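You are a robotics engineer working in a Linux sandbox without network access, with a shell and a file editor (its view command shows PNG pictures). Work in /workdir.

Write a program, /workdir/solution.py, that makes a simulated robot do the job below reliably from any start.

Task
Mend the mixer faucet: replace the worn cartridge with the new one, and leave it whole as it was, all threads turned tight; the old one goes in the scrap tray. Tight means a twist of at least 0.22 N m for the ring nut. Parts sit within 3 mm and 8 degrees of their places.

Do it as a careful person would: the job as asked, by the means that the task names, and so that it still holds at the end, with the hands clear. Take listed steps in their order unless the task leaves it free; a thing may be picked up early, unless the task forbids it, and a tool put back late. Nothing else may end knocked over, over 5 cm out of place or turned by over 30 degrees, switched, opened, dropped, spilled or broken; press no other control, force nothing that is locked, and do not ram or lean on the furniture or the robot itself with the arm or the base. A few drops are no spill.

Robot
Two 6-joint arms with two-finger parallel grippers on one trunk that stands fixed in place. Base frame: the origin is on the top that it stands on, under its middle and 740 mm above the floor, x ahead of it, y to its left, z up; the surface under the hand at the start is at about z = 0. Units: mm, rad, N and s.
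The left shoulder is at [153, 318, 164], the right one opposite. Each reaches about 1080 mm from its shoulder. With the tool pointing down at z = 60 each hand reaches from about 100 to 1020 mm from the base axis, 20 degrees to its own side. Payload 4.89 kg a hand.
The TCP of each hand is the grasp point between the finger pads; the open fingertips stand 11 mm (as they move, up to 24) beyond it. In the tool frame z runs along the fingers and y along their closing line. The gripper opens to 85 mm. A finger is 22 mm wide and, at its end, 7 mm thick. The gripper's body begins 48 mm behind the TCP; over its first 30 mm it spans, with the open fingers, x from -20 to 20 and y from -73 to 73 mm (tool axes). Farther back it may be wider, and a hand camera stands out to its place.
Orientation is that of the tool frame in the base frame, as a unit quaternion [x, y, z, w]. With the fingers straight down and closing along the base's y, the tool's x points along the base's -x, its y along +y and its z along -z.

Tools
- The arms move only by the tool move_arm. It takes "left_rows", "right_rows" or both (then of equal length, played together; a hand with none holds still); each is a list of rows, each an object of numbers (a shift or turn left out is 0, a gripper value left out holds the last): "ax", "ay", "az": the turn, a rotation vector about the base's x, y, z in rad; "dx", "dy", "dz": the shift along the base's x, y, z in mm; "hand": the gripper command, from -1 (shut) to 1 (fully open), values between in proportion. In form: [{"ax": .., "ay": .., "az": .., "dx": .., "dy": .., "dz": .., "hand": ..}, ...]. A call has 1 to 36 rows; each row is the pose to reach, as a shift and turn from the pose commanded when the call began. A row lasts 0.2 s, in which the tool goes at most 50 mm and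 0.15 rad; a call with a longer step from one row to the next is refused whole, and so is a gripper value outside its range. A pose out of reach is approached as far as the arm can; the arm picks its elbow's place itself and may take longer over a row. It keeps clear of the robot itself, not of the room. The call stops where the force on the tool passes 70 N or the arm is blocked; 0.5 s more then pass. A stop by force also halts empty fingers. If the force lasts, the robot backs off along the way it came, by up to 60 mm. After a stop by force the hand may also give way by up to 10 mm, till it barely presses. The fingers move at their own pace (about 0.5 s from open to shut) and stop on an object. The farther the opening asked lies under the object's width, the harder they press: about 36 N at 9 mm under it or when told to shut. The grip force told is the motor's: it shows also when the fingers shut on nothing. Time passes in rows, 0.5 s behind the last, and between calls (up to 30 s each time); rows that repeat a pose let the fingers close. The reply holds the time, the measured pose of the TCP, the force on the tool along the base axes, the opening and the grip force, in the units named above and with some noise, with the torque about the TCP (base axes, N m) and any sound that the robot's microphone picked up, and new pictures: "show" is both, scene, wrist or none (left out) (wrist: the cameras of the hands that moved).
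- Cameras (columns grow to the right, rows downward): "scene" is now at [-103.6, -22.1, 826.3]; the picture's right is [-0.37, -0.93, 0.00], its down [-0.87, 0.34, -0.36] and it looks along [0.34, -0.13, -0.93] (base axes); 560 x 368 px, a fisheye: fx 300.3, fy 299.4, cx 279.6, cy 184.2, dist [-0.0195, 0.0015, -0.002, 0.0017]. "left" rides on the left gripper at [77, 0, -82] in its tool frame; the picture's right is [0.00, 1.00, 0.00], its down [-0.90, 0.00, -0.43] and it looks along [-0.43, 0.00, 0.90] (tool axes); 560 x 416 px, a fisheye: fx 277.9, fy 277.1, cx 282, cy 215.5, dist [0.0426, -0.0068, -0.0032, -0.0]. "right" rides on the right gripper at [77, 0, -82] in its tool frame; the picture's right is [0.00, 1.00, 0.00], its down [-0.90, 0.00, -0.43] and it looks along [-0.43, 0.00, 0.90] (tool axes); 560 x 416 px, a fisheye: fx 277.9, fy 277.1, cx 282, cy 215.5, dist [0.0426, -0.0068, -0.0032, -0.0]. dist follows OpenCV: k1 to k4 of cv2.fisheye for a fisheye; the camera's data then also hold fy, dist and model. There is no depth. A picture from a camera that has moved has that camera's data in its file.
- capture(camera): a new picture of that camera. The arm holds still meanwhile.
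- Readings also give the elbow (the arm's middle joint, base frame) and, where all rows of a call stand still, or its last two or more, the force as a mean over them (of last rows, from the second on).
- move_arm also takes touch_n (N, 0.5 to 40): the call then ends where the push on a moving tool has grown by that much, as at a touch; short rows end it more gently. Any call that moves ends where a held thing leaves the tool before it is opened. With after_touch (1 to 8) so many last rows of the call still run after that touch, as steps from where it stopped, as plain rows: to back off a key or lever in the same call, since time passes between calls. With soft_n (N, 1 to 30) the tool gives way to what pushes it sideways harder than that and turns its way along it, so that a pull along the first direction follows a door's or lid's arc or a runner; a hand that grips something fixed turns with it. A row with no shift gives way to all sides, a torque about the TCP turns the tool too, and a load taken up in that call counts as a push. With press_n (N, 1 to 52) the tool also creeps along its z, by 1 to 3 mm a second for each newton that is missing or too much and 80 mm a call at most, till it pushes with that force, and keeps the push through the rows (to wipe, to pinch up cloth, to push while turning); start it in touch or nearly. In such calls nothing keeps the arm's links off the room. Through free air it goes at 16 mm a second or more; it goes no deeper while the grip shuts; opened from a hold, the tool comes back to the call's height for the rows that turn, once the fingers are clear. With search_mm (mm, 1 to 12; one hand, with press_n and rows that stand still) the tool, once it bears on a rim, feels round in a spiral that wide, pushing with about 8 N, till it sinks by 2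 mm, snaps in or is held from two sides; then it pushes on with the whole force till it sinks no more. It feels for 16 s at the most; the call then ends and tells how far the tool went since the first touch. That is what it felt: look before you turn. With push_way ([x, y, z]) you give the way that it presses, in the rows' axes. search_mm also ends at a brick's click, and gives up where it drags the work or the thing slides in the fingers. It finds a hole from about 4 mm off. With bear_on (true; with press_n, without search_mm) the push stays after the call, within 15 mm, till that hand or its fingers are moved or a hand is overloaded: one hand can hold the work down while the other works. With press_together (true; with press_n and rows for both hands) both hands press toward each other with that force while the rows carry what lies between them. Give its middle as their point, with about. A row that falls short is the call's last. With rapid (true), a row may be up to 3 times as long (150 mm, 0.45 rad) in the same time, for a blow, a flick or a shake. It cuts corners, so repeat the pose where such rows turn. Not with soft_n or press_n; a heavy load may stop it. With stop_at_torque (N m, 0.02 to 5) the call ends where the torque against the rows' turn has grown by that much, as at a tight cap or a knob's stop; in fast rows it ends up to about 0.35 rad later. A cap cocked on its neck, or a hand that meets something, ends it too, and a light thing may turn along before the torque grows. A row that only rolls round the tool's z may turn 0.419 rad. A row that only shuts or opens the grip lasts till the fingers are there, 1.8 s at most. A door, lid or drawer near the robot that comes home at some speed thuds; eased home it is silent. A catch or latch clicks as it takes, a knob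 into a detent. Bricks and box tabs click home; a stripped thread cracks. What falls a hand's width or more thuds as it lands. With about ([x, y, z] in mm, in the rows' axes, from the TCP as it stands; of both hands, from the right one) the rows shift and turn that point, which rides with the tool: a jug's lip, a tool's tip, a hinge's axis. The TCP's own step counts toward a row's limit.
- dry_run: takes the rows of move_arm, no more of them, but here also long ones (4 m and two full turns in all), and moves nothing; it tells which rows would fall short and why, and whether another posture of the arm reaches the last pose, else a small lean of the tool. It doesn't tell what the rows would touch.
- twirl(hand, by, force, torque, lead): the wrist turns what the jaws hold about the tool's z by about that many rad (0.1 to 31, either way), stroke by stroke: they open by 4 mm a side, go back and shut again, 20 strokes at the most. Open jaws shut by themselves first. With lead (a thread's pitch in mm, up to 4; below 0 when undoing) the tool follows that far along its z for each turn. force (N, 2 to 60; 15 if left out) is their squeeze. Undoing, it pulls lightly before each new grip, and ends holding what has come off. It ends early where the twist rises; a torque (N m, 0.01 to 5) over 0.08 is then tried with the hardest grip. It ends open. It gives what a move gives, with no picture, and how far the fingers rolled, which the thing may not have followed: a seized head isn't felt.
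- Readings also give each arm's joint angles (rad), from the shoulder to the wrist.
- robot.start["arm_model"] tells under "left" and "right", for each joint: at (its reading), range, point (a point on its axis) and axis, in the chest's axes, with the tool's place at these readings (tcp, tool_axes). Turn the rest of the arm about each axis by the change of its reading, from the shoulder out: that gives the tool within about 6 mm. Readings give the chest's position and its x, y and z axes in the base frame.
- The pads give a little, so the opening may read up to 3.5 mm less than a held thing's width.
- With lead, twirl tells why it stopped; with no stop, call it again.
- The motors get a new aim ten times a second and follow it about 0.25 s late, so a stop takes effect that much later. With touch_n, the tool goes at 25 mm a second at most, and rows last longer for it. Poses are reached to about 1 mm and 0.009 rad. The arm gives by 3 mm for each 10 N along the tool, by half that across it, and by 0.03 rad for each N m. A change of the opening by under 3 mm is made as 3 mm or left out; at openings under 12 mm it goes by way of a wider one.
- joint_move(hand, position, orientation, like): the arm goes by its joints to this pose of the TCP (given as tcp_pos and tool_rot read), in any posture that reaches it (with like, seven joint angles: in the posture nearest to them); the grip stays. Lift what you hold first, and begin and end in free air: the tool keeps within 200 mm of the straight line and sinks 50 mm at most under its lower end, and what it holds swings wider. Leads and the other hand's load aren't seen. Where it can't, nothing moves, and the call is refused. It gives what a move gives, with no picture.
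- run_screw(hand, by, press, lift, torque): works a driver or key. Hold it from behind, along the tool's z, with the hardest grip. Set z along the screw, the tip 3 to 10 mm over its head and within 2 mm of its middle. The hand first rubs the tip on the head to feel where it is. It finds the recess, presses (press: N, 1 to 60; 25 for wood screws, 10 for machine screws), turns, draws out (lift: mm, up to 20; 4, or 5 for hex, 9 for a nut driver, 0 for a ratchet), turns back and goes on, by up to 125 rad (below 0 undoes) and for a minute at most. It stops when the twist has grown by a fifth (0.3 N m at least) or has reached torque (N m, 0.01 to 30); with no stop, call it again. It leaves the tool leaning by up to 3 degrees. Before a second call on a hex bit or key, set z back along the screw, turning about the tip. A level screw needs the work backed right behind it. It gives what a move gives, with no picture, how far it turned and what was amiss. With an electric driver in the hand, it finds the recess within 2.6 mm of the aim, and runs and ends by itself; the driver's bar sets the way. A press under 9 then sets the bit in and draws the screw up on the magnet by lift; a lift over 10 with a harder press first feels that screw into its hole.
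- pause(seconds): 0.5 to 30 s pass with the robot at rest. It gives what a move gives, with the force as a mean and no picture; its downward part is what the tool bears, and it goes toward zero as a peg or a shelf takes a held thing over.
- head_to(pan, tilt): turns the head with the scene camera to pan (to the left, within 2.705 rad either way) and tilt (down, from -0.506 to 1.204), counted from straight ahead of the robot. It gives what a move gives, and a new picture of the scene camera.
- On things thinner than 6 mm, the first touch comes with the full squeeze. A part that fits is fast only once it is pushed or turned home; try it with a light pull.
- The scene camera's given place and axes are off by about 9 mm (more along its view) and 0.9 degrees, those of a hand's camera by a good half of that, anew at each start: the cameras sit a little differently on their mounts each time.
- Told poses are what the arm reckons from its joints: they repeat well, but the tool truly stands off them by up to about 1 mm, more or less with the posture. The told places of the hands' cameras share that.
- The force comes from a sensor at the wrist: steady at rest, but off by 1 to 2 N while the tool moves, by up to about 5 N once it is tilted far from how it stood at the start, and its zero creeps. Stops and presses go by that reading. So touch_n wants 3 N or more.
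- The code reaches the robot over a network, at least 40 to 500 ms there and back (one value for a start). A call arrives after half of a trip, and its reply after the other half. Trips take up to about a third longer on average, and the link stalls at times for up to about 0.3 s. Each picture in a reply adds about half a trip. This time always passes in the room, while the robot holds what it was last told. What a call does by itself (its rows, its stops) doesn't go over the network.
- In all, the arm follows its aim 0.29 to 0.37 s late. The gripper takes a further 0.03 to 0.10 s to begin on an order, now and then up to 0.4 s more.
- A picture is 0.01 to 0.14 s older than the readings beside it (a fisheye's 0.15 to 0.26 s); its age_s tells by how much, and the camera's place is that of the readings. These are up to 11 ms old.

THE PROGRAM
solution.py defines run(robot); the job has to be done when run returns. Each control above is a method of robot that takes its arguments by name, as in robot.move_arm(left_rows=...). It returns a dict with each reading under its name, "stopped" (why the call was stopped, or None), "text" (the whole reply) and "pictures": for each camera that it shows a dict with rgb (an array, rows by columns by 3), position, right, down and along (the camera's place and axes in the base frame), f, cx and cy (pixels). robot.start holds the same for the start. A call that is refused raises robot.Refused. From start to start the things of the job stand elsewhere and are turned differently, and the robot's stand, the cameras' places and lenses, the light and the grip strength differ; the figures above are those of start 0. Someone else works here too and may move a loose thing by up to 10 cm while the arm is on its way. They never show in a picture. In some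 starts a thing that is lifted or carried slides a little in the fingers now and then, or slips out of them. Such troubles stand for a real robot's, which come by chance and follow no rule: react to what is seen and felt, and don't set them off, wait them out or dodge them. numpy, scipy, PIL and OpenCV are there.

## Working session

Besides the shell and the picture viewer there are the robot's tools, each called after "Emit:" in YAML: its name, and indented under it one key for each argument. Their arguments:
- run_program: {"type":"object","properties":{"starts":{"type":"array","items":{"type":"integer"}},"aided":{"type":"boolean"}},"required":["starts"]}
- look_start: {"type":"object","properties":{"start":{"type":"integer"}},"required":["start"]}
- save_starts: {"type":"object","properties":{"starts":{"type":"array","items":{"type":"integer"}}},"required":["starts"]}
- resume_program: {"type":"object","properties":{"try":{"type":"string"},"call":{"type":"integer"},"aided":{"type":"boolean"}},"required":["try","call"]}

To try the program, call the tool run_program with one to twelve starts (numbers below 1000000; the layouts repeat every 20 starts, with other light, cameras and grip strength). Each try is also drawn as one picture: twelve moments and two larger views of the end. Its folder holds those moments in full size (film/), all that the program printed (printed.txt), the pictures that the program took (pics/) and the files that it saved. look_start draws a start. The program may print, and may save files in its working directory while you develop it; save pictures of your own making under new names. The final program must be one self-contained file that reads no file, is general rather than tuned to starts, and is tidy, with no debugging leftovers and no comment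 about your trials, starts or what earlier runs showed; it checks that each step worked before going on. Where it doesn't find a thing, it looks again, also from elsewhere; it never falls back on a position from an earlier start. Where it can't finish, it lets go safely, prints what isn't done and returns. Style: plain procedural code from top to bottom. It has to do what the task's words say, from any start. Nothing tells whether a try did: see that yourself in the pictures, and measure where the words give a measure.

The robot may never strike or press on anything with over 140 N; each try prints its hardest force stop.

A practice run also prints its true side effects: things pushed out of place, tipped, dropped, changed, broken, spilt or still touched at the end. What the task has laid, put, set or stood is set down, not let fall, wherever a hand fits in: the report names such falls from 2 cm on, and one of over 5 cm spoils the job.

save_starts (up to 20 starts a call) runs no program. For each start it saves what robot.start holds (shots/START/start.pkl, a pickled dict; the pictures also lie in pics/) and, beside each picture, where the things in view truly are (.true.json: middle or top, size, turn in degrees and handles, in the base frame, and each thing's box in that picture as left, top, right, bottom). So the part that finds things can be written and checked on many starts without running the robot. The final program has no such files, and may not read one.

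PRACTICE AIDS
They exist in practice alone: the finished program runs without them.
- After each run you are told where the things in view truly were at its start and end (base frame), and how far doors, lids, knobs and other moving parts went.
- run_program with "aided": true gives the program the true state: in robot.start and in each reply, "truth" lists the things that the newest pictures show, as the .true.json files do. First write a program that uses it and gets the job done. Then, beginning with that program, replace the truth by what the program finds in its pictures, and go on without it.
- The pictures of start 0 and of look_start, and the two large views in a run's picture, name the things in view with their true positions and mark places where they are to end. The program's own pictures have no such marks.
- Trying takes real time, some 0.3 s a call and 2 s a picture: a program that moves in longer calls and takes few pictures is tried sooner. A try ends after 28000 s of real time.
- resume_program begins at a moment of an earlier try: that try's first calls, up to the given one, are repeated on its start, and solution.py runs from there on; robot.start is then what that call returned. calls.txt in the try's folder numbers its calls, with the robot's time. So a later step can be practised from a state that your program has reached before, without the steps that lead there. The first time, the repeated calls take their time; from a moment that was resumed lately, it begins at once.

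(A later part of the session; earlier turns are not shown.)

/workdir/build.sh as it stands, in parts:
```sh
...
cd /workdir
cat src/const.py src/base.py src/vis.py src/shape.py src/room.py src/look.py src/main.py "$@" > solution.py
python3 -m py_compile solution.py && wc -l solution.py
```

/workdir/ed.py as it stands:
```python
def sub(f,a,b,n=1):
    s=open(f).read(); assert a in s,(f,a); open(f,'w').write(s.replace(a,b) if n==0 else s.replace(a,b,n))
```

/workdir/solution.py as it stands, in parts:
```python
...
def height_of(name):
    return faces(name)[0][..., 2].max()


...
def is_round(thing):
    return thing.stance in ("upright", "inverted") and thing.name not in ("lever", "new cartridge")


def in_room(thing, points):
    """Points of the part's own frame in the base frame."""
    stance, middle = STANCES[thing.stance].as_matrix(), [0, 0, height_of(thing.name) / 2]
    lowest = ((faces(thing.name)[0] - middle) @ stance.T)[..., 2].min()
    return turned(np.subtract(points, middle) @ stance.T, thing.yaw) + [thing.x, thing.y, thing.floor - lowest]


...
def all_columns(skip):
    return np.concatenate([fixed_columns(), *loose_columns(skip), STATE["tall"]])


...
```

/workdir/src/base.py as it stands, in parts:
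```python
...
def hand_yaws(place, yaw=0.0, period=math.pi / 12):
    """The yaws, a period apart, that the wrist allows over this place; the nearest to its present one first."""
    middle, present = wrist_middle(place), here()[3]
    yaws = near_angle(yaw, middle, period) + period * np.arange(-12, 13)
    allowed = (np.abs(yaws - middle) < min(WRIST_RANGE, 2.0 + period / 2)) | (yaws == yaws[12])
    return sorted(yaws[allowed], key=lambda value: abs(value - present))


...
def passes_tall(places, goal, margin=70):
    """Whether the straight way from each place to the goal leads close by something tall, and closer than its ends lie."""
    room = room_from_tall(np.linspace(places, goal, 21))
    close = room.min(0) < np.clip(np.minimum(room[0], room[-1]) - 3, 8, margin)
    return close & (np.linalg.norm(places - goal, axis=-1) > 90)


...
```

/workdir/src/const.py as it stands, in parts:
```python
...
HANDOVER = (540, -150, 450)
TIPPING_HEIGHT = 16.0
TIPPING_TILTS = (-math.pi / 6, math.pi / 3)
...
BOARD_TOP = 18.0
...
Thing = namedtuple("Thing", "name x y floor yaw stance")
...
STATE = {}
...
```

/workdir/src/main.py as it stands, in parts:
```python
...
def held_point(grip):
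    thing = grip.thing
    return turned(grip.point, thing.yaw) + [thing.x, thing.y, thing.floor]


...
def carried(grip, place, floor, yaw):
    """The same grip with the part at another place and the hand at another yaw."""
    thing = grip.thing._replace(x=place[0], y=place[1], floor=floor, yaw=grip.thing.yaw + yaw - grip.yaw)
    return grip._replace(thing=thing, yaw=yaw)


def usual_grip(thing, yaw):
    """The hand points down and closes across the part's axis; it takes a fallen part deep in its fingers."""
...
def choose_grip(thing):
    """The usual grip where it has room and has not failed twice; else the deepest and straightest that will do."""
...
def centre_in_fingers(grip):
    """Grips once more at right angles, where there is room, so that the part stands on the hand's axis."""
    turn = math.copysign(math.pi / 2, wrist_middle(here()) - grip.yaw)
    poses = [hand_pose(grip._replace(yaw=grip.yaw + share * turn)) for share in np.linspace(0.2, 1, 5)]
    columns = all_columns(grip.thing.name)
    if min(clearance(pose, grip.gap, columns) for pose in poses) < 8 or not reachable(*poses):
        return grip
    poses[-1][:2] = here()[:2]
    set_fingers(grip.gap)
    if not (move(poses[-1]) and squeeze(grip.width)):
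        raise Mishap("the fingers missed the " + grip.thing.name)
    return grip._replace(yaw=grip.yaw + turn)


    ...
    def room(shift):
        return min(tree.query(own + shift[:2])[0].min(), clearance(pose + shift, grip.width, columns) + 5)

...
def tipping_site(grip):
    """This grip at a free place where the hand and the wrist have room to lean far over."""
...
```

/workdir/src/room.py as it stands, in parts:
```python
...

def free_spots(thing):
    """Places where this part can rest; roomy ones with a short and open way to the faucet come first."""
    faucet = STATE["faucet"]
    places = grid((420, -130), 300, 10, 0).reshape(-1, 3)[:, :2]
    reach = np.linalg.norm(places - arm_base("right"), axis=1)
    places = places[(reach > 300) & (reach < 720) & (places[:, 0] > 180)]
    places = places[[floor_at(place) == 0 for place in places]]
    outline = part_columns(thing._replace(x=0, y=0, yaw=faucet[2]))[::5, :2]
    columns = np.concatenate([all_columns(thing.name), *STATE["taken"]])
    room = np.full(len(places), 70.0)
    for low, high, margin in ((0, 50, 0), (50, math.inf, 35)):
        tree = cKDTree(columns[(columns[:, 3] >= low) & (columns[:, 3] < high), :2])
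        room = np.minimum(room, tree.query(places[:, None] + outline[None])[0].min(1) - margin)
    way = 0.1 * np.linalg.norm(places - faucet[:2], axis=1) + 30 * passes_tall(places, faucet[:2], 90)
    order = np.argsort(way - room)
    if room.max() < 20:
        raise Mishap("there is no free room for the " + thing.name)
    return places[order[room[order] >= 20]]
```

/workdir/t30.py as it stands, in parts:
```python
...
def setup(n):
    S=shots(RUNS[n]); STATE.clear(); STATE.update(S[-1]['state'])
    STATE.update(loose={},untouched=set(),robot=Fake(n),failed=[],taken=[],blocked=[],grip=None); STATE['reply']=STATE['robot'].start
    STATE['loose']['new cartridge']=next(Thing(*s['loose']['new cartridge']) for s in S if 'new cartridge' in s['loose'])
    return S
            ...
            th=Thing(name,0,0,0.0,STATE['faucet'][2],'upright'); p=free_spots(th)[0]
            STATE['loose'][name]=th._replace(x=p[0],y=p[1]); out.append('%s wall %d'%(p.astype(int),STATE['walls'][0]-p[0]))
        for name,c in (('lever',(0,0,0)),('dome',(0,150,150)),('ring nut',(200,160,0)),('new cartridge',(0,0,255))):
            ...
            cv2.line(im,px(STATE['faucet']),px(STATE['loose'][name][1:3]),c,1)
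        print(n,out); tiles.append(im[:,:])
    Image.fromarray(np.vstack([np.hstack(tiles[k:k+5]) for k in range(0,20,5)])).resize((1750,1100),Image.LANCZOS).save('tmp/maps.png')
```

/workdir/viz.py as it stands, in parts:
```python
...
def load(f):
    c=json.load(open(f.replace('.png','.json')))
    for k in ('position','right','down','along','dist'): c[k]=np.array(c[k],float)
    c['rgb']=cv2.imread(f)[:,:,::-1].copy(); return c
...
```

Emit:
run_program:
  starts: [700,701,702,705,706,707,709,711,713,714,715,719]

```text
start 700: the program ran to its end; ended at 600 s after 356 calls; force stops 0; side effects: none; picture: runs/033_start700/film.png
truly, at the start (base frame, mm): new cartridge middle [98.0, 8.0, 36.0], turned -36.0 degrees; faucet lever middle [232.0, 180.0, 156.0], turned -90.0 degrees; faucet dome middle [270.0, 180.0, 124.0], turned -90.0 degrees; scrap top [300.0, -20.0, 4.0], turned -90.0 degrees; leaflet middle [556.0, 459.0, 133.0], turned -99.0 degrees; scrap tray middle [300.0, -20.0, 11.0], turned -90.0 degrees
truly, at the end (base frame, mm): new cartridge middle [270.0, 180.0, 126.0], turned -90.0 degrees; faucet lever middle [232.0, 180.0, 156.0], turned -90.0 degrees; faucet dome middle [270.0, 180.0, 124.0], turned -90.0 degrees; worn cartridge middle [300.0, -19.0, 40.0], turned -112.0 degrees; scrap top [300.0, -20.0, 4.0], turned -90.0 degrees; scrap tray middle [300.0, -20.0, 11.0], turned -90.0 degrees
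Trying again: the fingers missed the lever
The faucet is mended.

start 701: the program ran to its end; ended at 719 s after 352 calls; force stops 0; side effects: none; picture: runs/033_start701/film.png
truly, at the start (base frame, mm): new cartridge middle [95.0, -2.0, 36.0], turned -102.0 degrees; faucet lever middle [332.0, 130.0, 156.0], turned -90.0 degrees; faucet dome middle [370.0, 130.0, 124.0], turned -90.0 degrees; scrap top [400.0, -70.0, 4.0], turned -90.0 degrees; leaflet middle [663.0, 187.0, 133.0], turned -97.0 degrees; scrap tray middle [400.0, -70.0, 11.0], turned -90.0 degrees
truly, at the end (base frame, mm): new cartridge middle [370.0, 130.0, 126.0], turned -91.0 degrees; faucet lever middle [332.0, 130.0, 156.0], turned -91.0 degrees; faucet dome middle [370.0, 130.0, 124.0], turned -95.0 degrees; worn cartridge middle [400.0, -67.0, 40.0], turned -128.0 degrees; scrap top [400.0, -70.0, 4.0], turned -90.0 degrees; scrap tray middle [400.0, -70.0, 11.0], turned -90.0 degrees; leaflet middle [663.0, 187.0, 133.0], turned -97.0 degrees
Trying again: the fingers missed the dome
Trying again: the lever caught on something or slipped out of the fingers
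The faucet is mended.

start 702: the program ran to its end; ended at 556 s after 336 calls; force stops 0; side effects: none; picture: runs/033_start702/film.png
truly, at the start (base frame, mm): new cartridge middle [84.0, -15.0, 36.0], turned 176.0 degrees; faucet lever middle [232.0, 80.0, 156.0], turned -90.0 degrees; faucet dome middle [270.0, 80.0, 124.0], turned -90.0 degrees; scrap top [300.0, -120.0, 4.0], turned -90.0 degrees; leaflet middle [487.0, 216.0, 133.0], turned -70.0 degrees; scrap tray middle [300.0, -120.0, 11.0], turned -90.0 degrees
truly, at the end (base frame, mm): faucet lever middle [232.0, 80.0, 157.0], turned -90.0 degrees; faucet dome middle [270.0, 80.0, 124.0], turned -91.0 degrees; worn cartridge middle [300.0, -118.0, 40.0], turned -112.0 degrees; scrap top [300.0, -120.0, 4.0], turned -90.0 degrees; scrap tray middle [300.0, -120.0, 11.0], turned -90.0 degrees
The faucet is mended.

start 705: the program ran to its end; ended at 548 s after 308 calls; force stops 0; side effects: none; picture: runs/033_start705/film.png
truly, at the start (base frame, mm): new cartridge middle [300.0, -124.0, 36.0], turned 176.0 degrees; faucet lever middle [332.0, 30.0, 156.0], turned -90.0 degrees; faucet dome middle [370.0, 30.0, 124.0], turned -90.0 degrees; scrap top [400.0, -170.0, 4.0], turned -90.0 degrees; leaflet middle [604.0, 165.0, 133.0], turned -79.0 degrees; scrap tray middle [400.0, -170.0, 11.0], turned -90.0 degrees
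truly, at the end (base frame, mm): new cartridge middle [370.0, 30.0, 126.0], turned 90.0 degrees; faucet lever middle [332.0, 30.0, 156.0], turned -90.0 degrees; faucet dome middle [370.0, 30.0, 124.0], turned -90.0 degrees; worn cartridge middle [400.0, -170.0, 40.0], turned -135.0 degrees; scrap top [400.0, -170.0, 4.0], turned -90.0 degrees; scrap tray middle [400.0, -170.0, 11.0], turned -90.0 degrees
The faucet is mended.

start 706: the program ran to its end; ended at 650 s after 321 calls; force stops 0; side effects: none; picture: runs/033_start706/film.png
truly, at the start (base frame, mm): new cartridge middle [130.0, -90.0, 36.0], turned 171.0 degrees; faucet lever middle [332.0, 80.0, 156.0], turned -90.0 degrees; faucet dome middle [370.0, 80.0, 124.0], turned -90.0 degrees; scrap top [370.0, -124.0, 4.0], turned -102.0 degrees; leaflet middle [581.0, 314.0, 133.0], turned -95.0 degrees; scrap tray middle [370.0, -124.0, 11.0], turned -102.0 degrees
truly, at the end (base frame, mm): faucet lever middle [332.0, 80.0, 156.0], turned -91.0 degrees; faucet dome middle [370.0, 80.0, 124.0], turned -89.0 degrees; worn cartridge middle [372.0, -125.0, 40.0], turned -135.0 degrees; scrap top [370.0, -124.0, 4.0], turned -102.0 degrees; scrap tray middle [370.0, -124.0, 11.0], turned -102.0 degrees
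The faucet is mended.

start 707: the program ran to its end; ended at 760 s after 367 calls; force stops 0; side effects: none; picture: runs/033_start707/film.png
truly, at the start (base frame, mm): new cartridge middle [87.0, -36.0, 36.0], turned -24.0 degrees; faucet lever middle [232.0, 80.0, 156.0], turned -90.0 degrees; faucet dome middle [270.0, 80.0, 124.0], turned -90.0 degrees; scrap top [278.0, -90.0, 4.0], turned 45.0 degrees; leaflet middle [537.0, 353.0, 133.0], turned -97.0 degrees; scrap tray middle [278.0, -90.0, 11.0], turned 45.0 degrees
truly, at the end (base frame, mm): new cartridge middle [270.0, 80.0, 126.0], turned -90.0 degrees; faucet lever middle [232.0, 80.0, 156.0], turned -90.0 degrees; faucet dome middle [270.0, 80.0, 124.0], turned -90.0 degrees; worn cartridge middle [277.0, -89.0, 40.0], turned -112.0 degrees; scrap top [278.0, -90.0, 4.0], turned 45.0 degrees; scrap tray middle [278.0, -90.0, 11.0], turned 45.0 degrees
Trying again: the new cartridge caught on something or slipped out of the fingers
The faucet is mended.

start 709: the program ran to its end; ended at 570 s after 327 calls; force stops 0; side effects: none; picture: runs/033_start709/film.png
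truly, at the start (base frame, mm): new cartridge middle [261.0, -1.0, 36.0], turned 153.0 degrees; faucet lever middle [332.0, 80.0, 156.0], turned -90.0 degrees; faucet dome middle [370.0, 80.0, 124.0], turned -90.0 degrees; scrap top [331.0, -161.0, 4.0], turned 64.0 degrees; leaflet middle [602.0, 161.0, 133.0], turned -89.0 degrees; scrap tray middle [331.0, -161.0, 11.0], turned 64.0 degrees
truly, at the end (base frame, mm): new cartridge middle [370.0, 80.0, 126.0], turned 90.0 degrees; faucet lever middle [332.0, 80.0, 156.0], turned -90.0 degrees; faucet dome middle [370.0, 80.0, 124.0], turned -89.0 degrees; worn cartridge middle [333.0, -162.0, 40.0], turned -90.0 degrees; scrap top [331.0, -161.0, 4.0], turned 64.0 degrees; scrap tray middle [331.0, -161.0, 11.0], turned 64.0 degrees
Trying again: the fingers missed the lever
The faucet is mended.

start 711: the program ran to its end; ended at 654 s after 371 calls; force stops 0; side effects: none; picture: runs/033_start711/film.png
truly, at the start (base frame, mm): new cartridge middle [212.0, -105.0, 36.0], turned -63.0 degrees; faucet lever middle [332.0, 30.0, 156.0], turned -90.0 degrees; faucet dome middle [370.0, 30.0, 124.0], turned -90.0 degrees; scrap top [400.0, -170.0, 4.0], turned -90.0 degrees; leaflet middle [638.0, 85.0, 133.0], turned -96.0 degrees; scrap tray middle [400.0, -170.0, 11.0], turned -90.0 degrees
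truly, at the end (base frame, mm): new cartridge middle [370.0, 30.0, 126.0], turned -90.0 degrees; faucet lever middle [332.0, 30.0, 157.0], turned -90.0 degrees; faucet dome middle [370.0, 30.0, 124.0], turned -91.0 degrees; worn cartridge middle [403.0, -170.0, 40.0], turned -135.0 degrees; scrap top [400.0, -170.0, 4.0], turned -90.0 degrees; scrap tray middle [400.0, -170.0, 11.0], turned -90.0 degrees; leaflet middle [638.0, 85.0, 133.0], turned -96.0 degrees
Trying again: the fingers missed the dome
The faucet is mended.

start 713: the program ran to its end; ended at 557 s after 337 calls; force stops 0; side effects: none; picture: runs/033_start713/film.png
truly, at the start (base frame, mm): new cartridge middle [101.0, 96.0, 36.0], turned -119.0 degrees; faucet lever middle [182.0, 30.0, 156.0], turned -90.0 degrees; faucet dome middle [220.0, 30.0, 124.0], turned -90.0 degrees; scrap top [250.0, -170.0, 4.0], turned -90.0 degrees; leaflet middle [422.0, 206.0, 133.0], turned -94.0 degrees
truly, at the end (base frame, mm): new cartridge middle [220.0, 30.0, 126.0], turned -90.0 degrees; faucet lever middle [182.0, 30.0, 156.0], turned -90.0 degrees; faucet dome middle [220.0, 30.0, 124.0], turned -90.0 degrees; worn cartridge middle [250.0, -169.0, 40.0], turned -135.0 degrees; scrap top [250.0, -170.0, 4.0], turned -90.0 degrees; scrap tray middle [250.0, -170.0, 11.0], turned -90.0 degrees
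The faucet is mended.

start 714: the program ran to its end; ended at 1187 s after 699 calls; force stops 0; side effects: mx nut on the floor; picture: runs/033_start714/film.png
truly, at the start (base frame, mm): new cartridge middle [119.0, 11.0, 36.0], turned -53.0 degrees; faucet lever middle [282.0, 180.0, 156.0], turned -90.0 degrees; faucet dome middle [320.0, 180.0, 124.0], turned -90.0 degrees; scrap top [314.0, -26.0, 4.0], turned 13.0 degrees; leaflet middle [597.0, 272.0, 133.0], turned -102.0 degrees; scrap tray middle [314.0, -26.0, 11.0], turned 13.0 degrees
truly, at the end (base frame, mm): new cartridge middle [320.0, 180.0, 126.0], turned -90.0 degrees; faucet lever middle [350.0, -155.0, 13.0], turned -73.0 degrees; ring nut middle [-1292.0, -383.0, -716.0], turned -7.0 degrees; faucet dome middle [512.0, -171.0, 19.0], turned -90.0 degrees; worn cartridge middle [312.0, -26.0, 40.0], turned -117.0 degrees; scrap top [314.0, -26.0, 4.0], turned 13.0 degrees
Trying again: the ring nut slipped out of the fingers
Trying again: the hand was stopped on its way, or lost what it held
Trying again: the ring nut was not found
Trying again: the ring nut was not found
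Trying again: the ring nut was not found
Trying again: the ring nut was not found
Trying again: the ring nut was not found
Trying again: the ring nut was not found
Trying again: the ring nut was not found
Trying again: the ring nut was not found
Trying again: the ring nut was not found
Trying again: the ring nut was not found
Stopped, as the ring nut was not found. Not done: fit the ring nut, fit the dome, fit the lever, check the tray.

start 715: the program ran to its end; ended at 1107 s after 645 calls; force stops 0; side effects: none; picture: runs/033_start715/film.png
truly, at the start (base frame, mm): new cartridge middle [262.0, -183.0, 36.0], turned -95.0 degrees; faucet lever middle [332.0, 30.0, 156.0], turned -90.0 degrees; faucet dome middle [370.0, 30.0, 124.0], turned -90.0 degrees; scrap top [223.0, -18.0, 4.0], turned -140.0 degrees; leaflet middle [664.0, 213.0, 133.0], turned -82.0 degrees
truly, at the end (base frame, mm): new cartridge middle [370.0, 30.0, 126.0], turned -91.0 degrees; faucet lever middle [332.0, 31.0, 156.0], turned -91.0 degrees; faucet dome middle [370.0, 30.0, 124.0], turned -59.0 degrees; worn cartridge middle [222.0, -20.0, 40.0], turned -180.0 degrees; scrap top [223.0, -18.0, 4.0], turned -140.0 degrees; scrap tray middle [223.0, -18.0, 11.0], turned -140.0 degrees
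Trying again: the hand was stopped on its way, or lost what it held
Trying again: the ring nut caught on something or slipped out of the fingers
Trying again: the hand was stopped on its way, or lost what it held
The faucet is mended.

start 719: the program ran to its end; ended at 584 s after 318 calls; force stops 0; side effects: none; picture: runs/033_start719/film.png
truly, at the start (base frame, mm): new cartridge middle [64.0, -89.0, 36.0], turned -57.0 degrees; faucet lever middle [232.0, 80.0, 156.0], turned -90.0 degrees; faucet dome middle [270.0, 80.0, 124.0], turned -90.0 degrees; scrap top [300.0, -120.0, 4.0], turned -90.0 degrees; leaflet middle [534.0, 354.0, 133.0], turned -82.0 degrees; scrap tray middle [300.0, -120.0, 11.0], turned -90.0 degrees
truly, at the end (base frame, mm): new cartridge middle [270.0, 80.0, 126.0], turned -90.0 degrees; faucet lever middle [232.0, 80.0, 157.0], turned -90.0 degrees; faucet dome middle [270.0, 80.0, 124.0], turned -90.0 degrees; worn cartridge middle [301.0, -119.0, 40.0], turned -113.0 degrees; scrap top [300.0, -120.0, 4.0], turned -90.0 degrees; scrap tray middle [300.0, -120.0, 11.0], turned -90.0 degrees
The faucet is mended.
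```

```bash
cd /workdir; for r in 033_start714 033_start715; do python3 - $r <<'E'
import sys,glob,json
r=sys.argv[1]
C=[l.split() for l in open(f'/workdir/runs/{r}/calls.txt') if 'capture' in l]
F=sorted(glob.glob(f'/workdir/runs/{r}/pics/*_right.json'))[1:]
print(r,' '.join('%s/c%s/%ss(%d,%d,%d)'%(f[-14:-11],c[0],c[1].split('.')[0],*json.load(open(f))['position']) for f,c in list(zip(F,C))[12:44]))
E
done; ls runs/033_start714/film
```

```text
033_start714 067/c56/84s(194,8,280) 088/c72/117s(312,-159,280) 110/c90/150s(433,-170,281) 196/c164/295s(483,-324,280) 207/c174/314s(380,-65,410) 218/c184/328s(365,-80,280) 222/c188/333s(194,9,280) 256/c219/398s(483,-326,281) 288/c249/454s(234,-26,410) 293/c253/458s(362,-201,500) 297/c257/462s(182,-170,501) 301/c261/466s(162,129,500) 305/c265/474s(557,149,500) 310/c269/483s(522,-100,501) 316/c275/492s(316,169,501) 334/c292/521s(381,-64,411) 338/c296/528s(363,-200,501) 342/c300/532s(182,-170,501) 346/c304/536s(162,129,500) 351/c308/544s(556,149,501) 355/c312/553s(522,-100,500) 361/c318/563s(315,169,500) 379/c335/593s(378,-65,410) 383/c339/600s(362,-200,501) 388/c343/604s(182,-170,501) 392/c347/608s(162,129,501) 396/c351/616s(556,149,501) 400/c355/625s(522,-99,500) 406/c361/634s(316,169,502) 423/c377/661s(378,-64,410) 427/c381/668s(362,-199,500) 432/c385/672s(183,-170,501)
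033_start715 082/c70/90s(144,-20,410) 087/c74/93s(362,-201,501) 092/c78/96s(182,-169,500) 096/c82/99s(161,129,500) 101/c86/107s(556,150,500) 106/c90/116s(687,-228,280) 126/c107/146s(332,-160,280) 187/c160/237s(573,-145,280) 198/c170/253s(296,-40,409) 209/c180/267s(221,-96,280) 213/c184/270s(260,-261,281) 245/c213/322s(443,-93,281) 276/c241/371s(295,-41,410) 280/c245/379s(361,-200,501) 284/c249/381s(436,-93,281) 289/c253/384s(436,-90,280) 378/c337/530s(463,-215,280) 404/c361/578s(315,-204,281) 408/c365/581s(321,-199,280) 432/c388/625s(314,-204,280) 436/c392/627s(316,-204,280) 467/c421/682s(669,-171,280) 510/c462/770s(423,-204,281) 514/c466/773s(423,-206,281) 558/c508/864s(424,-204,280) 562/c512/867s(421,-209,280) 608/c556/956s(295,-40,411) 612/c560/964s(363,-200,500) 617/c564/968s(512,-214,281) 621/c568/971s(513,-214,280) 664/c610/1055s(292,-150,280) 668/c614/1058s(292,-150,280)
00_0s.png
01_45s.png
02_85s.png
03_129s.png
04_189s.png
05_263s.png
06_409s.png
07_573s.png
08_753s.png
09_891s.png
10_1051s.png
11_1187s.png
```

View /workdir/runs/033_start714/film.png

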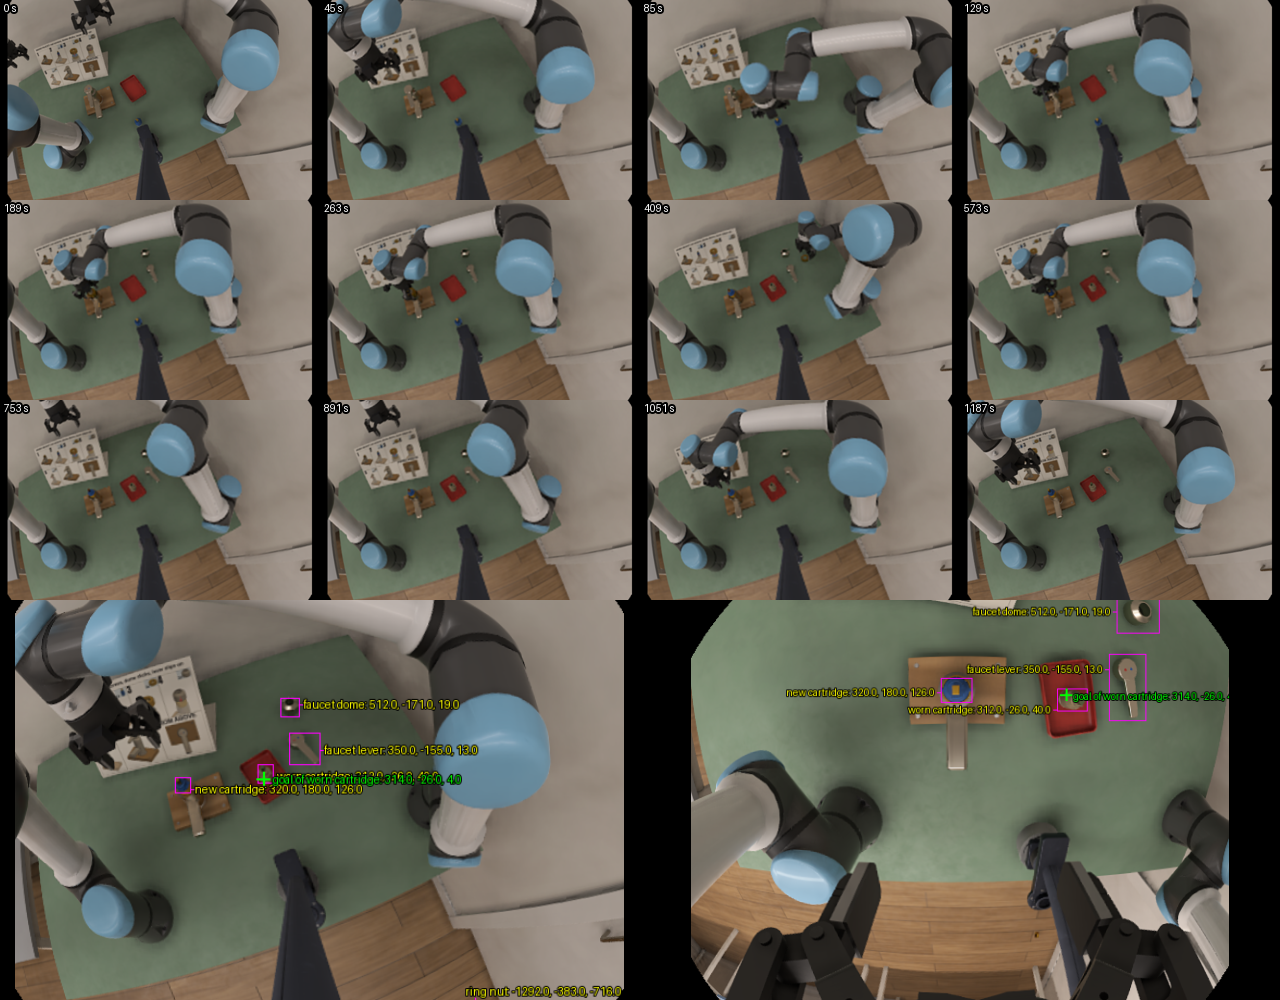

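```bash
cd /workdir && cp -r src old/src_v6 && python3 - <<'E'
from ed import sub
sub('src/room.py','''    room = np.full(len(places), 70.0)
''','''    room = np.full(len(places), 55.0)
''')
sub('src/room.py','''    way = 0.1 * np.linalg.norm(places - faucet[:2], axis=1) + 30 * passes_tall(places, faucet[:2], 90)
    order = np.argsort(way - room)
''','''    order = np.argsort(way_costs(places, columns) - room)
''')
sub('src/room.py','''def free_spots(thing):''','''def way_costs(places, columns):
    """What counts against the way from each place to the faucet: its length, and the things that it passes."""
    faucet = STATE["faucet"][:2]
    things = columns[(columns[:, 3] > BOARD_TOP) & (np.linalg.norm(columns[:, :2] - faucet, axis=1) > 60), :2]
    crosses = cKDTree(things).query(np.linspace(places, faucet, 41))[0].min(0) < 27
    return 0.1 * np.linalg.norm(places - faucet, axis=1) + 15 * crosses + 30 * passes_tall(places, faucet, 78)


def free_spots(thing):''')
sub('t30.py',"out.append('%s wall %d'%(p.astype(int),STATE['walls'][0]-p[0]))","out.append(round(math.dist(p,STATE['faucet'][:2])))")
sub('t30.py',"print(n,out);","print(n,out,end='; ');")
sub('t30.py',"resize((1750,1100)","resize((1400,880)")
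E
python3 t30.py
```

```text
0 [224, 220, 156]; 1 [233, 170, 114]; 2 [332, 170, 205]; 3 [170, 170, 211]; 4 [242, 189, 122]; 5 [184, 269, 141]; 6 [236, 184, 238]; 7 [226, 234, 120]; 8 [222, 200, 161]; 9 [344, 246, 149]; 10 [206, 149, 342]; 11 [183, 161, 247]; 12 [197, 206, 288]; 13 [142, 340, 219]; 14 [355, 253, 156]; 15 [183, 184, 139]; 16 [251, 184, 177]; 17 [219, 151, 300]; 18 [170, 177, 319]; 19 [228, 226, 131]; 
```

View /workdir/tmp/maps.png

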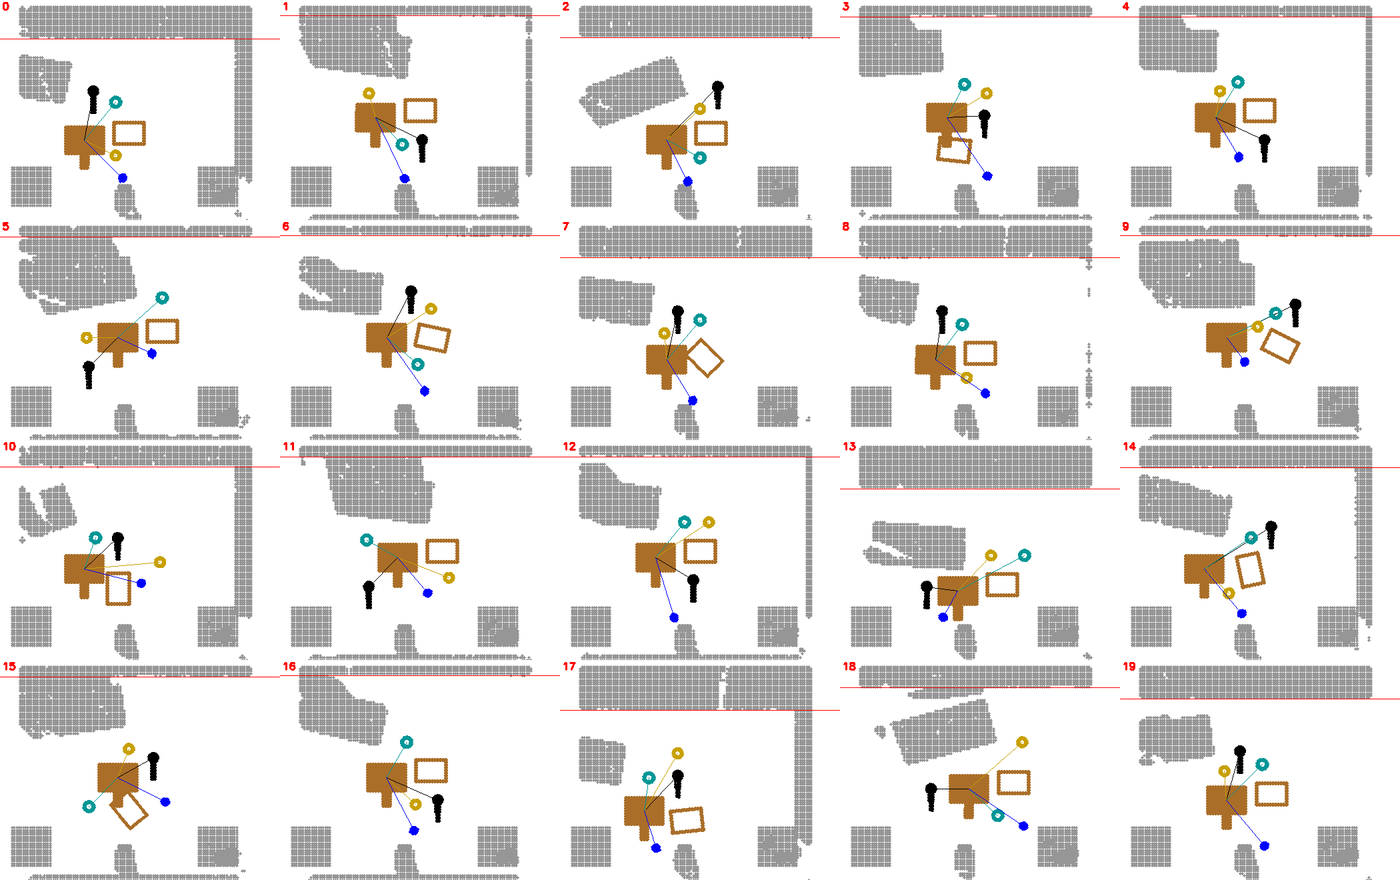

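```bash
cd /workdir && python3 - <<'E'
from ed import sub
sub('src/room.py','''    room = np.full(len(places), 55.0)
''','''    room = np.full(len(places), 70.0)
''')
E
python3 t30.py
```

```text
0 [238, 248, 340]; 1 [269, 185, 333]; 2 [346, 377, 170]; 3 [182, 188, 260]; 4 [268, 222, 140]; 5 [212, 283, 141]; 6 [254, 266, 184]; 7 [238, 262, 301]; 8 [233, 234, 324]; 9 [358, 255, 269]; 10 [227, 257, 149]; 11 [211, 363, 247]; 12 [259, 234, 198]; 13 [380, 140, 240]; 14 [372, 267, 156]; 15 [202, 213, 280]; 16 [278, 211, 318]; 17 [233, 203, 280]; 18 [180, 333, 177]; 19 [241, 255, 130]; 
```

View /workdir/tmp/maps.png

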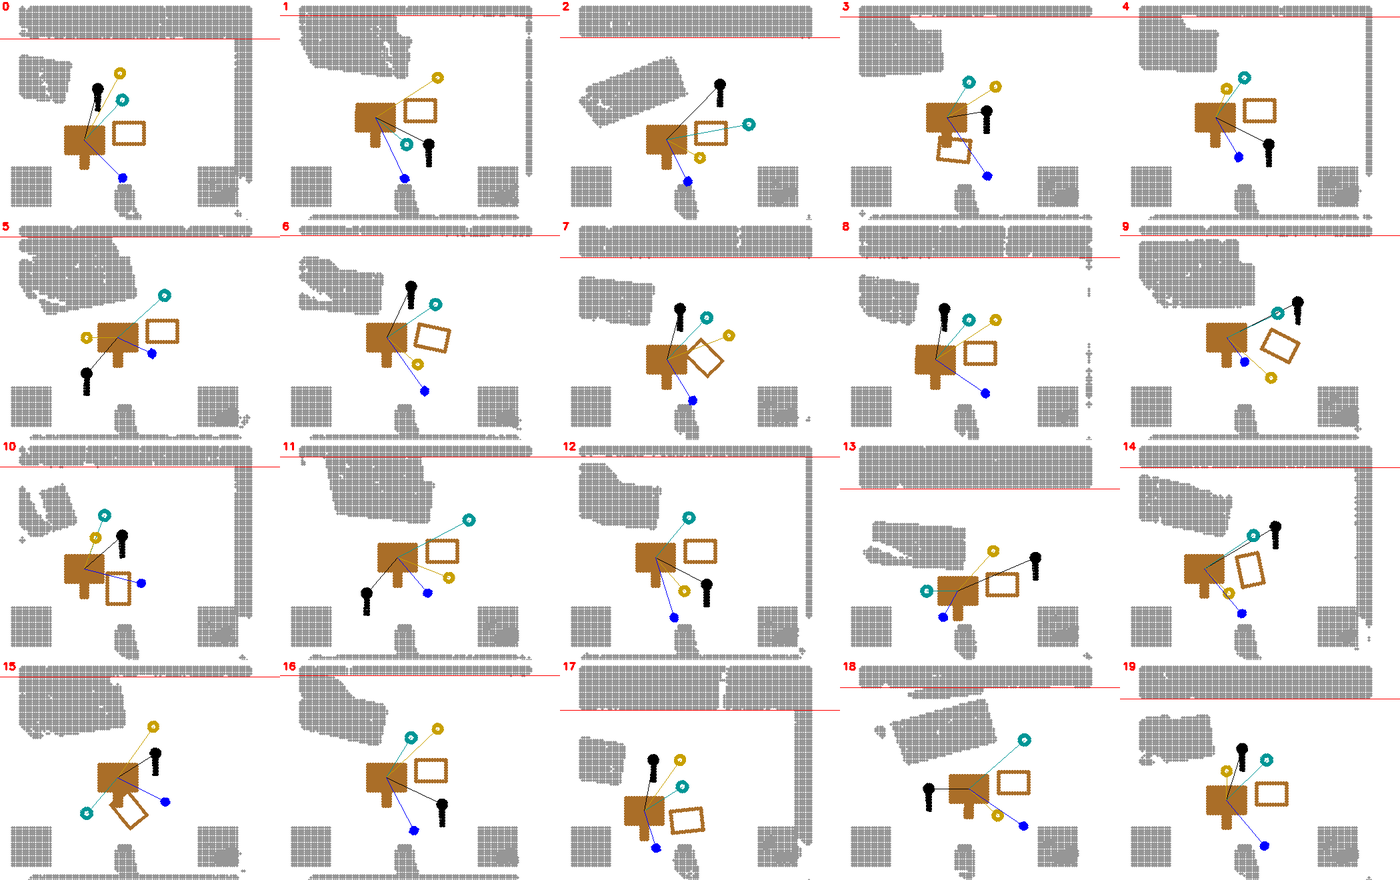

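```bash
cd /workdir && awk 'length>120 {print FILENAME":"FNR": "$0}' src/const.py src/base.py src/vis.py src/shape.py src/room.py src/look.py src/main.py
```

```text
src/const.py:40: HAND_BALLS = [(0, -48, -66, 24), (0, 0, -68, 20), (0, 48, -66, 24), (0, 0, -100, 42), (0, 0, -170, 50), (77, 0, -90, 28)]
src/const.py:86:     "new cartridge": Shape(CARTRIDGE_OUTLINE, CARTRIDGE_BOXES, ["blue", "blue", None] + ["blue"] * 4 + ["brass", "blue"],
src/base.py:158:     """Whether the straight way from each place to the goal leads close by something tall, and closer than its ends lie."""
src/main.py:26:         point = in_room(thing._replace(x=0, y=0, floor=0, yaw=0), [0, 0, height_of(name) / 2 if on_side else TIPPING_HEIGHT])
src/main.py:59:     grips = [usual_grip(thing, yaw) for yaw in hand_yaws(place, thing.yaw, period if is_round(thing) or square else math.pi)]
src/main.py:69:             if abs(math.sin(grip.yaw - other.yaw)) < 0.5 and math.dist(held_point(grip)[:2], held_point(other)[:2]) < 15:
src/main.py:122:     """Finds a loose part, grips it and lifts it. A grip counts as failed till a usual one holds or the part is set down."""
src/main.py:215:             poses = [pose_around([*place, TIPPING_HEIGHT], yaw, tilt, grip.width) for tilt in np.linspace(*TIPPING_TILTS, 4)]
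src/main.py:248:     grip = carried(grip, HANDOVER, HANDOVER[2], hand_yaws(HANDOVER, heading + grip.yaw - grip.thing.yaw, 2 * math.pi)[0])
```

```bash
cd /workdir && python3 - <<'E'
from ed import sub
sub('src/const.py','(0, 0, -170, 50), (77, 0, -90, 28)]','(0, 0, -170, 50),\n              (77, 0, -90, 28)]')
sub('src/const.py','''CARTRIDGE_BOXES, ["blue", "blue", None] + ["blue"] * 4 + ["brass", "blue"],
                           ["upright", "lying"]),''','''CARTRIDGE_BOXES,
                           ["blue", "blue", None] + ["blue"] * 4 + ["brass", "blue"], ["upright", "lying"]),''')
sub('src/base.py','''"""Whether the straight way from each place to the goal leads close by something tall, and closer than its ends lie."""''','''"""Whether the straight way from each place to the goal leads close by something tall, closer than its ends lie."""''')
sub('src/main.py','''        point = in_room(thing._replace(x=0, y=0, floor=0, yaw=0), [0, 0, height_of(name) / 2 if on_side else TIPPING_HEIGHT])
''','''        on_axis = [0, 0, height_of(name) / 2 if on_side else TIPPING_HEIGHT]
        point = in_room(thing._replace(x=0, y=0, floor=0, yaw=0), on_axis)
''')
sub('src/main.py','''    grips = [usual_grip(thing, yaw) for yaw in hand_yaws(place, thing.yaw, period if is_round(thing) or square else math.pi)]
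''','''    usual_period = period if is_round(thing) or square else math.pi
    grips = [usual_grip(thing, yaw) for yaw in hand_yaws(place, thing.yaw, usual_period)]
''')
sub('src/main.py','''            if abs(math.sin(grip.yaw - other.yaw)) < 0.5 and math.dist(held_point(grip)[:2], held_point(other)[:2]) < 15:
''','''            same_place = math.dist(held_point(grip)[:2], held_point(other)[:2]) < 15
            if same_place and abs(math.sin(grip.yaw - other.yaw)) < 0.5:
''')
sub('src/main.py','''    """Finds a loose part, grips it and lifts it. A grip counts as failed till a usual one holds or the part is set down."""''','''    """Finds a loose part, grips and lifts it. Grips count as failed till a usual one holds or the part is set down."""''')
sub('src/main.py','''    columns = all_columns(grip.thing.name)
    for place in free_spots(grip.thing)[::5]:''','''    columns, tilts = all_columns(grip.thing.name), np.linspace(*TIPPING_TILTS, 4)
    for place in free_spots(grip.thing)[::5]:''')
sub('src/main.py','''for tilt in np.linspace(*TIPPING_TILTS, 4)]''','''for tilt in tilts]''')
sub('src/main.py','''    grip = carried(grip, HANDOVER, HANDOVER[2], hand_yaws(HANDOVER, heading + grip.yaw - grip.thing.yaw, 2 * math.pi)[0])
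''','''    yaw = hand_yaws(HANDOVER, heading + grip.yaw - grip.thing.yaw, 2 * math.pi)[0]
    grip = carried(grip, HANDOVER, HANDOVER[2], yaw)
''')
E
cat > t37.py <<'E'
import t30,time
from t30 import *
G=t30.__dict__; G['command']=lambda name,**a: {'text':''}
setup(2); th=Thing('lever',500,-150,0.0,1.0,'left side'); g=choose_grip(th); print(g.usual,g.point)
for k in range(3):
    STATE['failed'].append(g); t=time.time(); g=choose_grip(th); print(g.usual,g.yaw,g.tilt,g.point.round(),round(time.time()-t,1))
STATE['failed']=[]; g=choose_grip(Thing('ring nut',500,-150,0.0,1.0,'lying')); STATE['grip']=g; print(tipping_site(g).thing)
E
python3 t37.py; python3 final.py && cp solution.py old/solution_v7.py && md5sum solution.py
```

```text
True [ 0.          0.         13.34359097]
True 1.0 0 [ 0.  0. 13.] 0.3
False -0.5707963267948966 0 [-0. 12. 14.] 0.4
False 1.0 0 [-18.  -0.  14.] 0.4
Thing(name='ring nut', x=np.float64(540.0), y=np.float64(-210.0), floor=0.0, yaw=np.float64(-1.403418700791755), stance='lying')
unused top: []
1493 lines; longest 120
state keys: ['blocked', 'failed', 'faucet', 'first views', 'grip', 'loose', 'mount', 'reply', 'rested at', 'robot', 'table colour', 'taken', 'tall', 'tray', 'untouched', 'walls']
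905bea1d67358c9864578931e06d1944  solution.py
```

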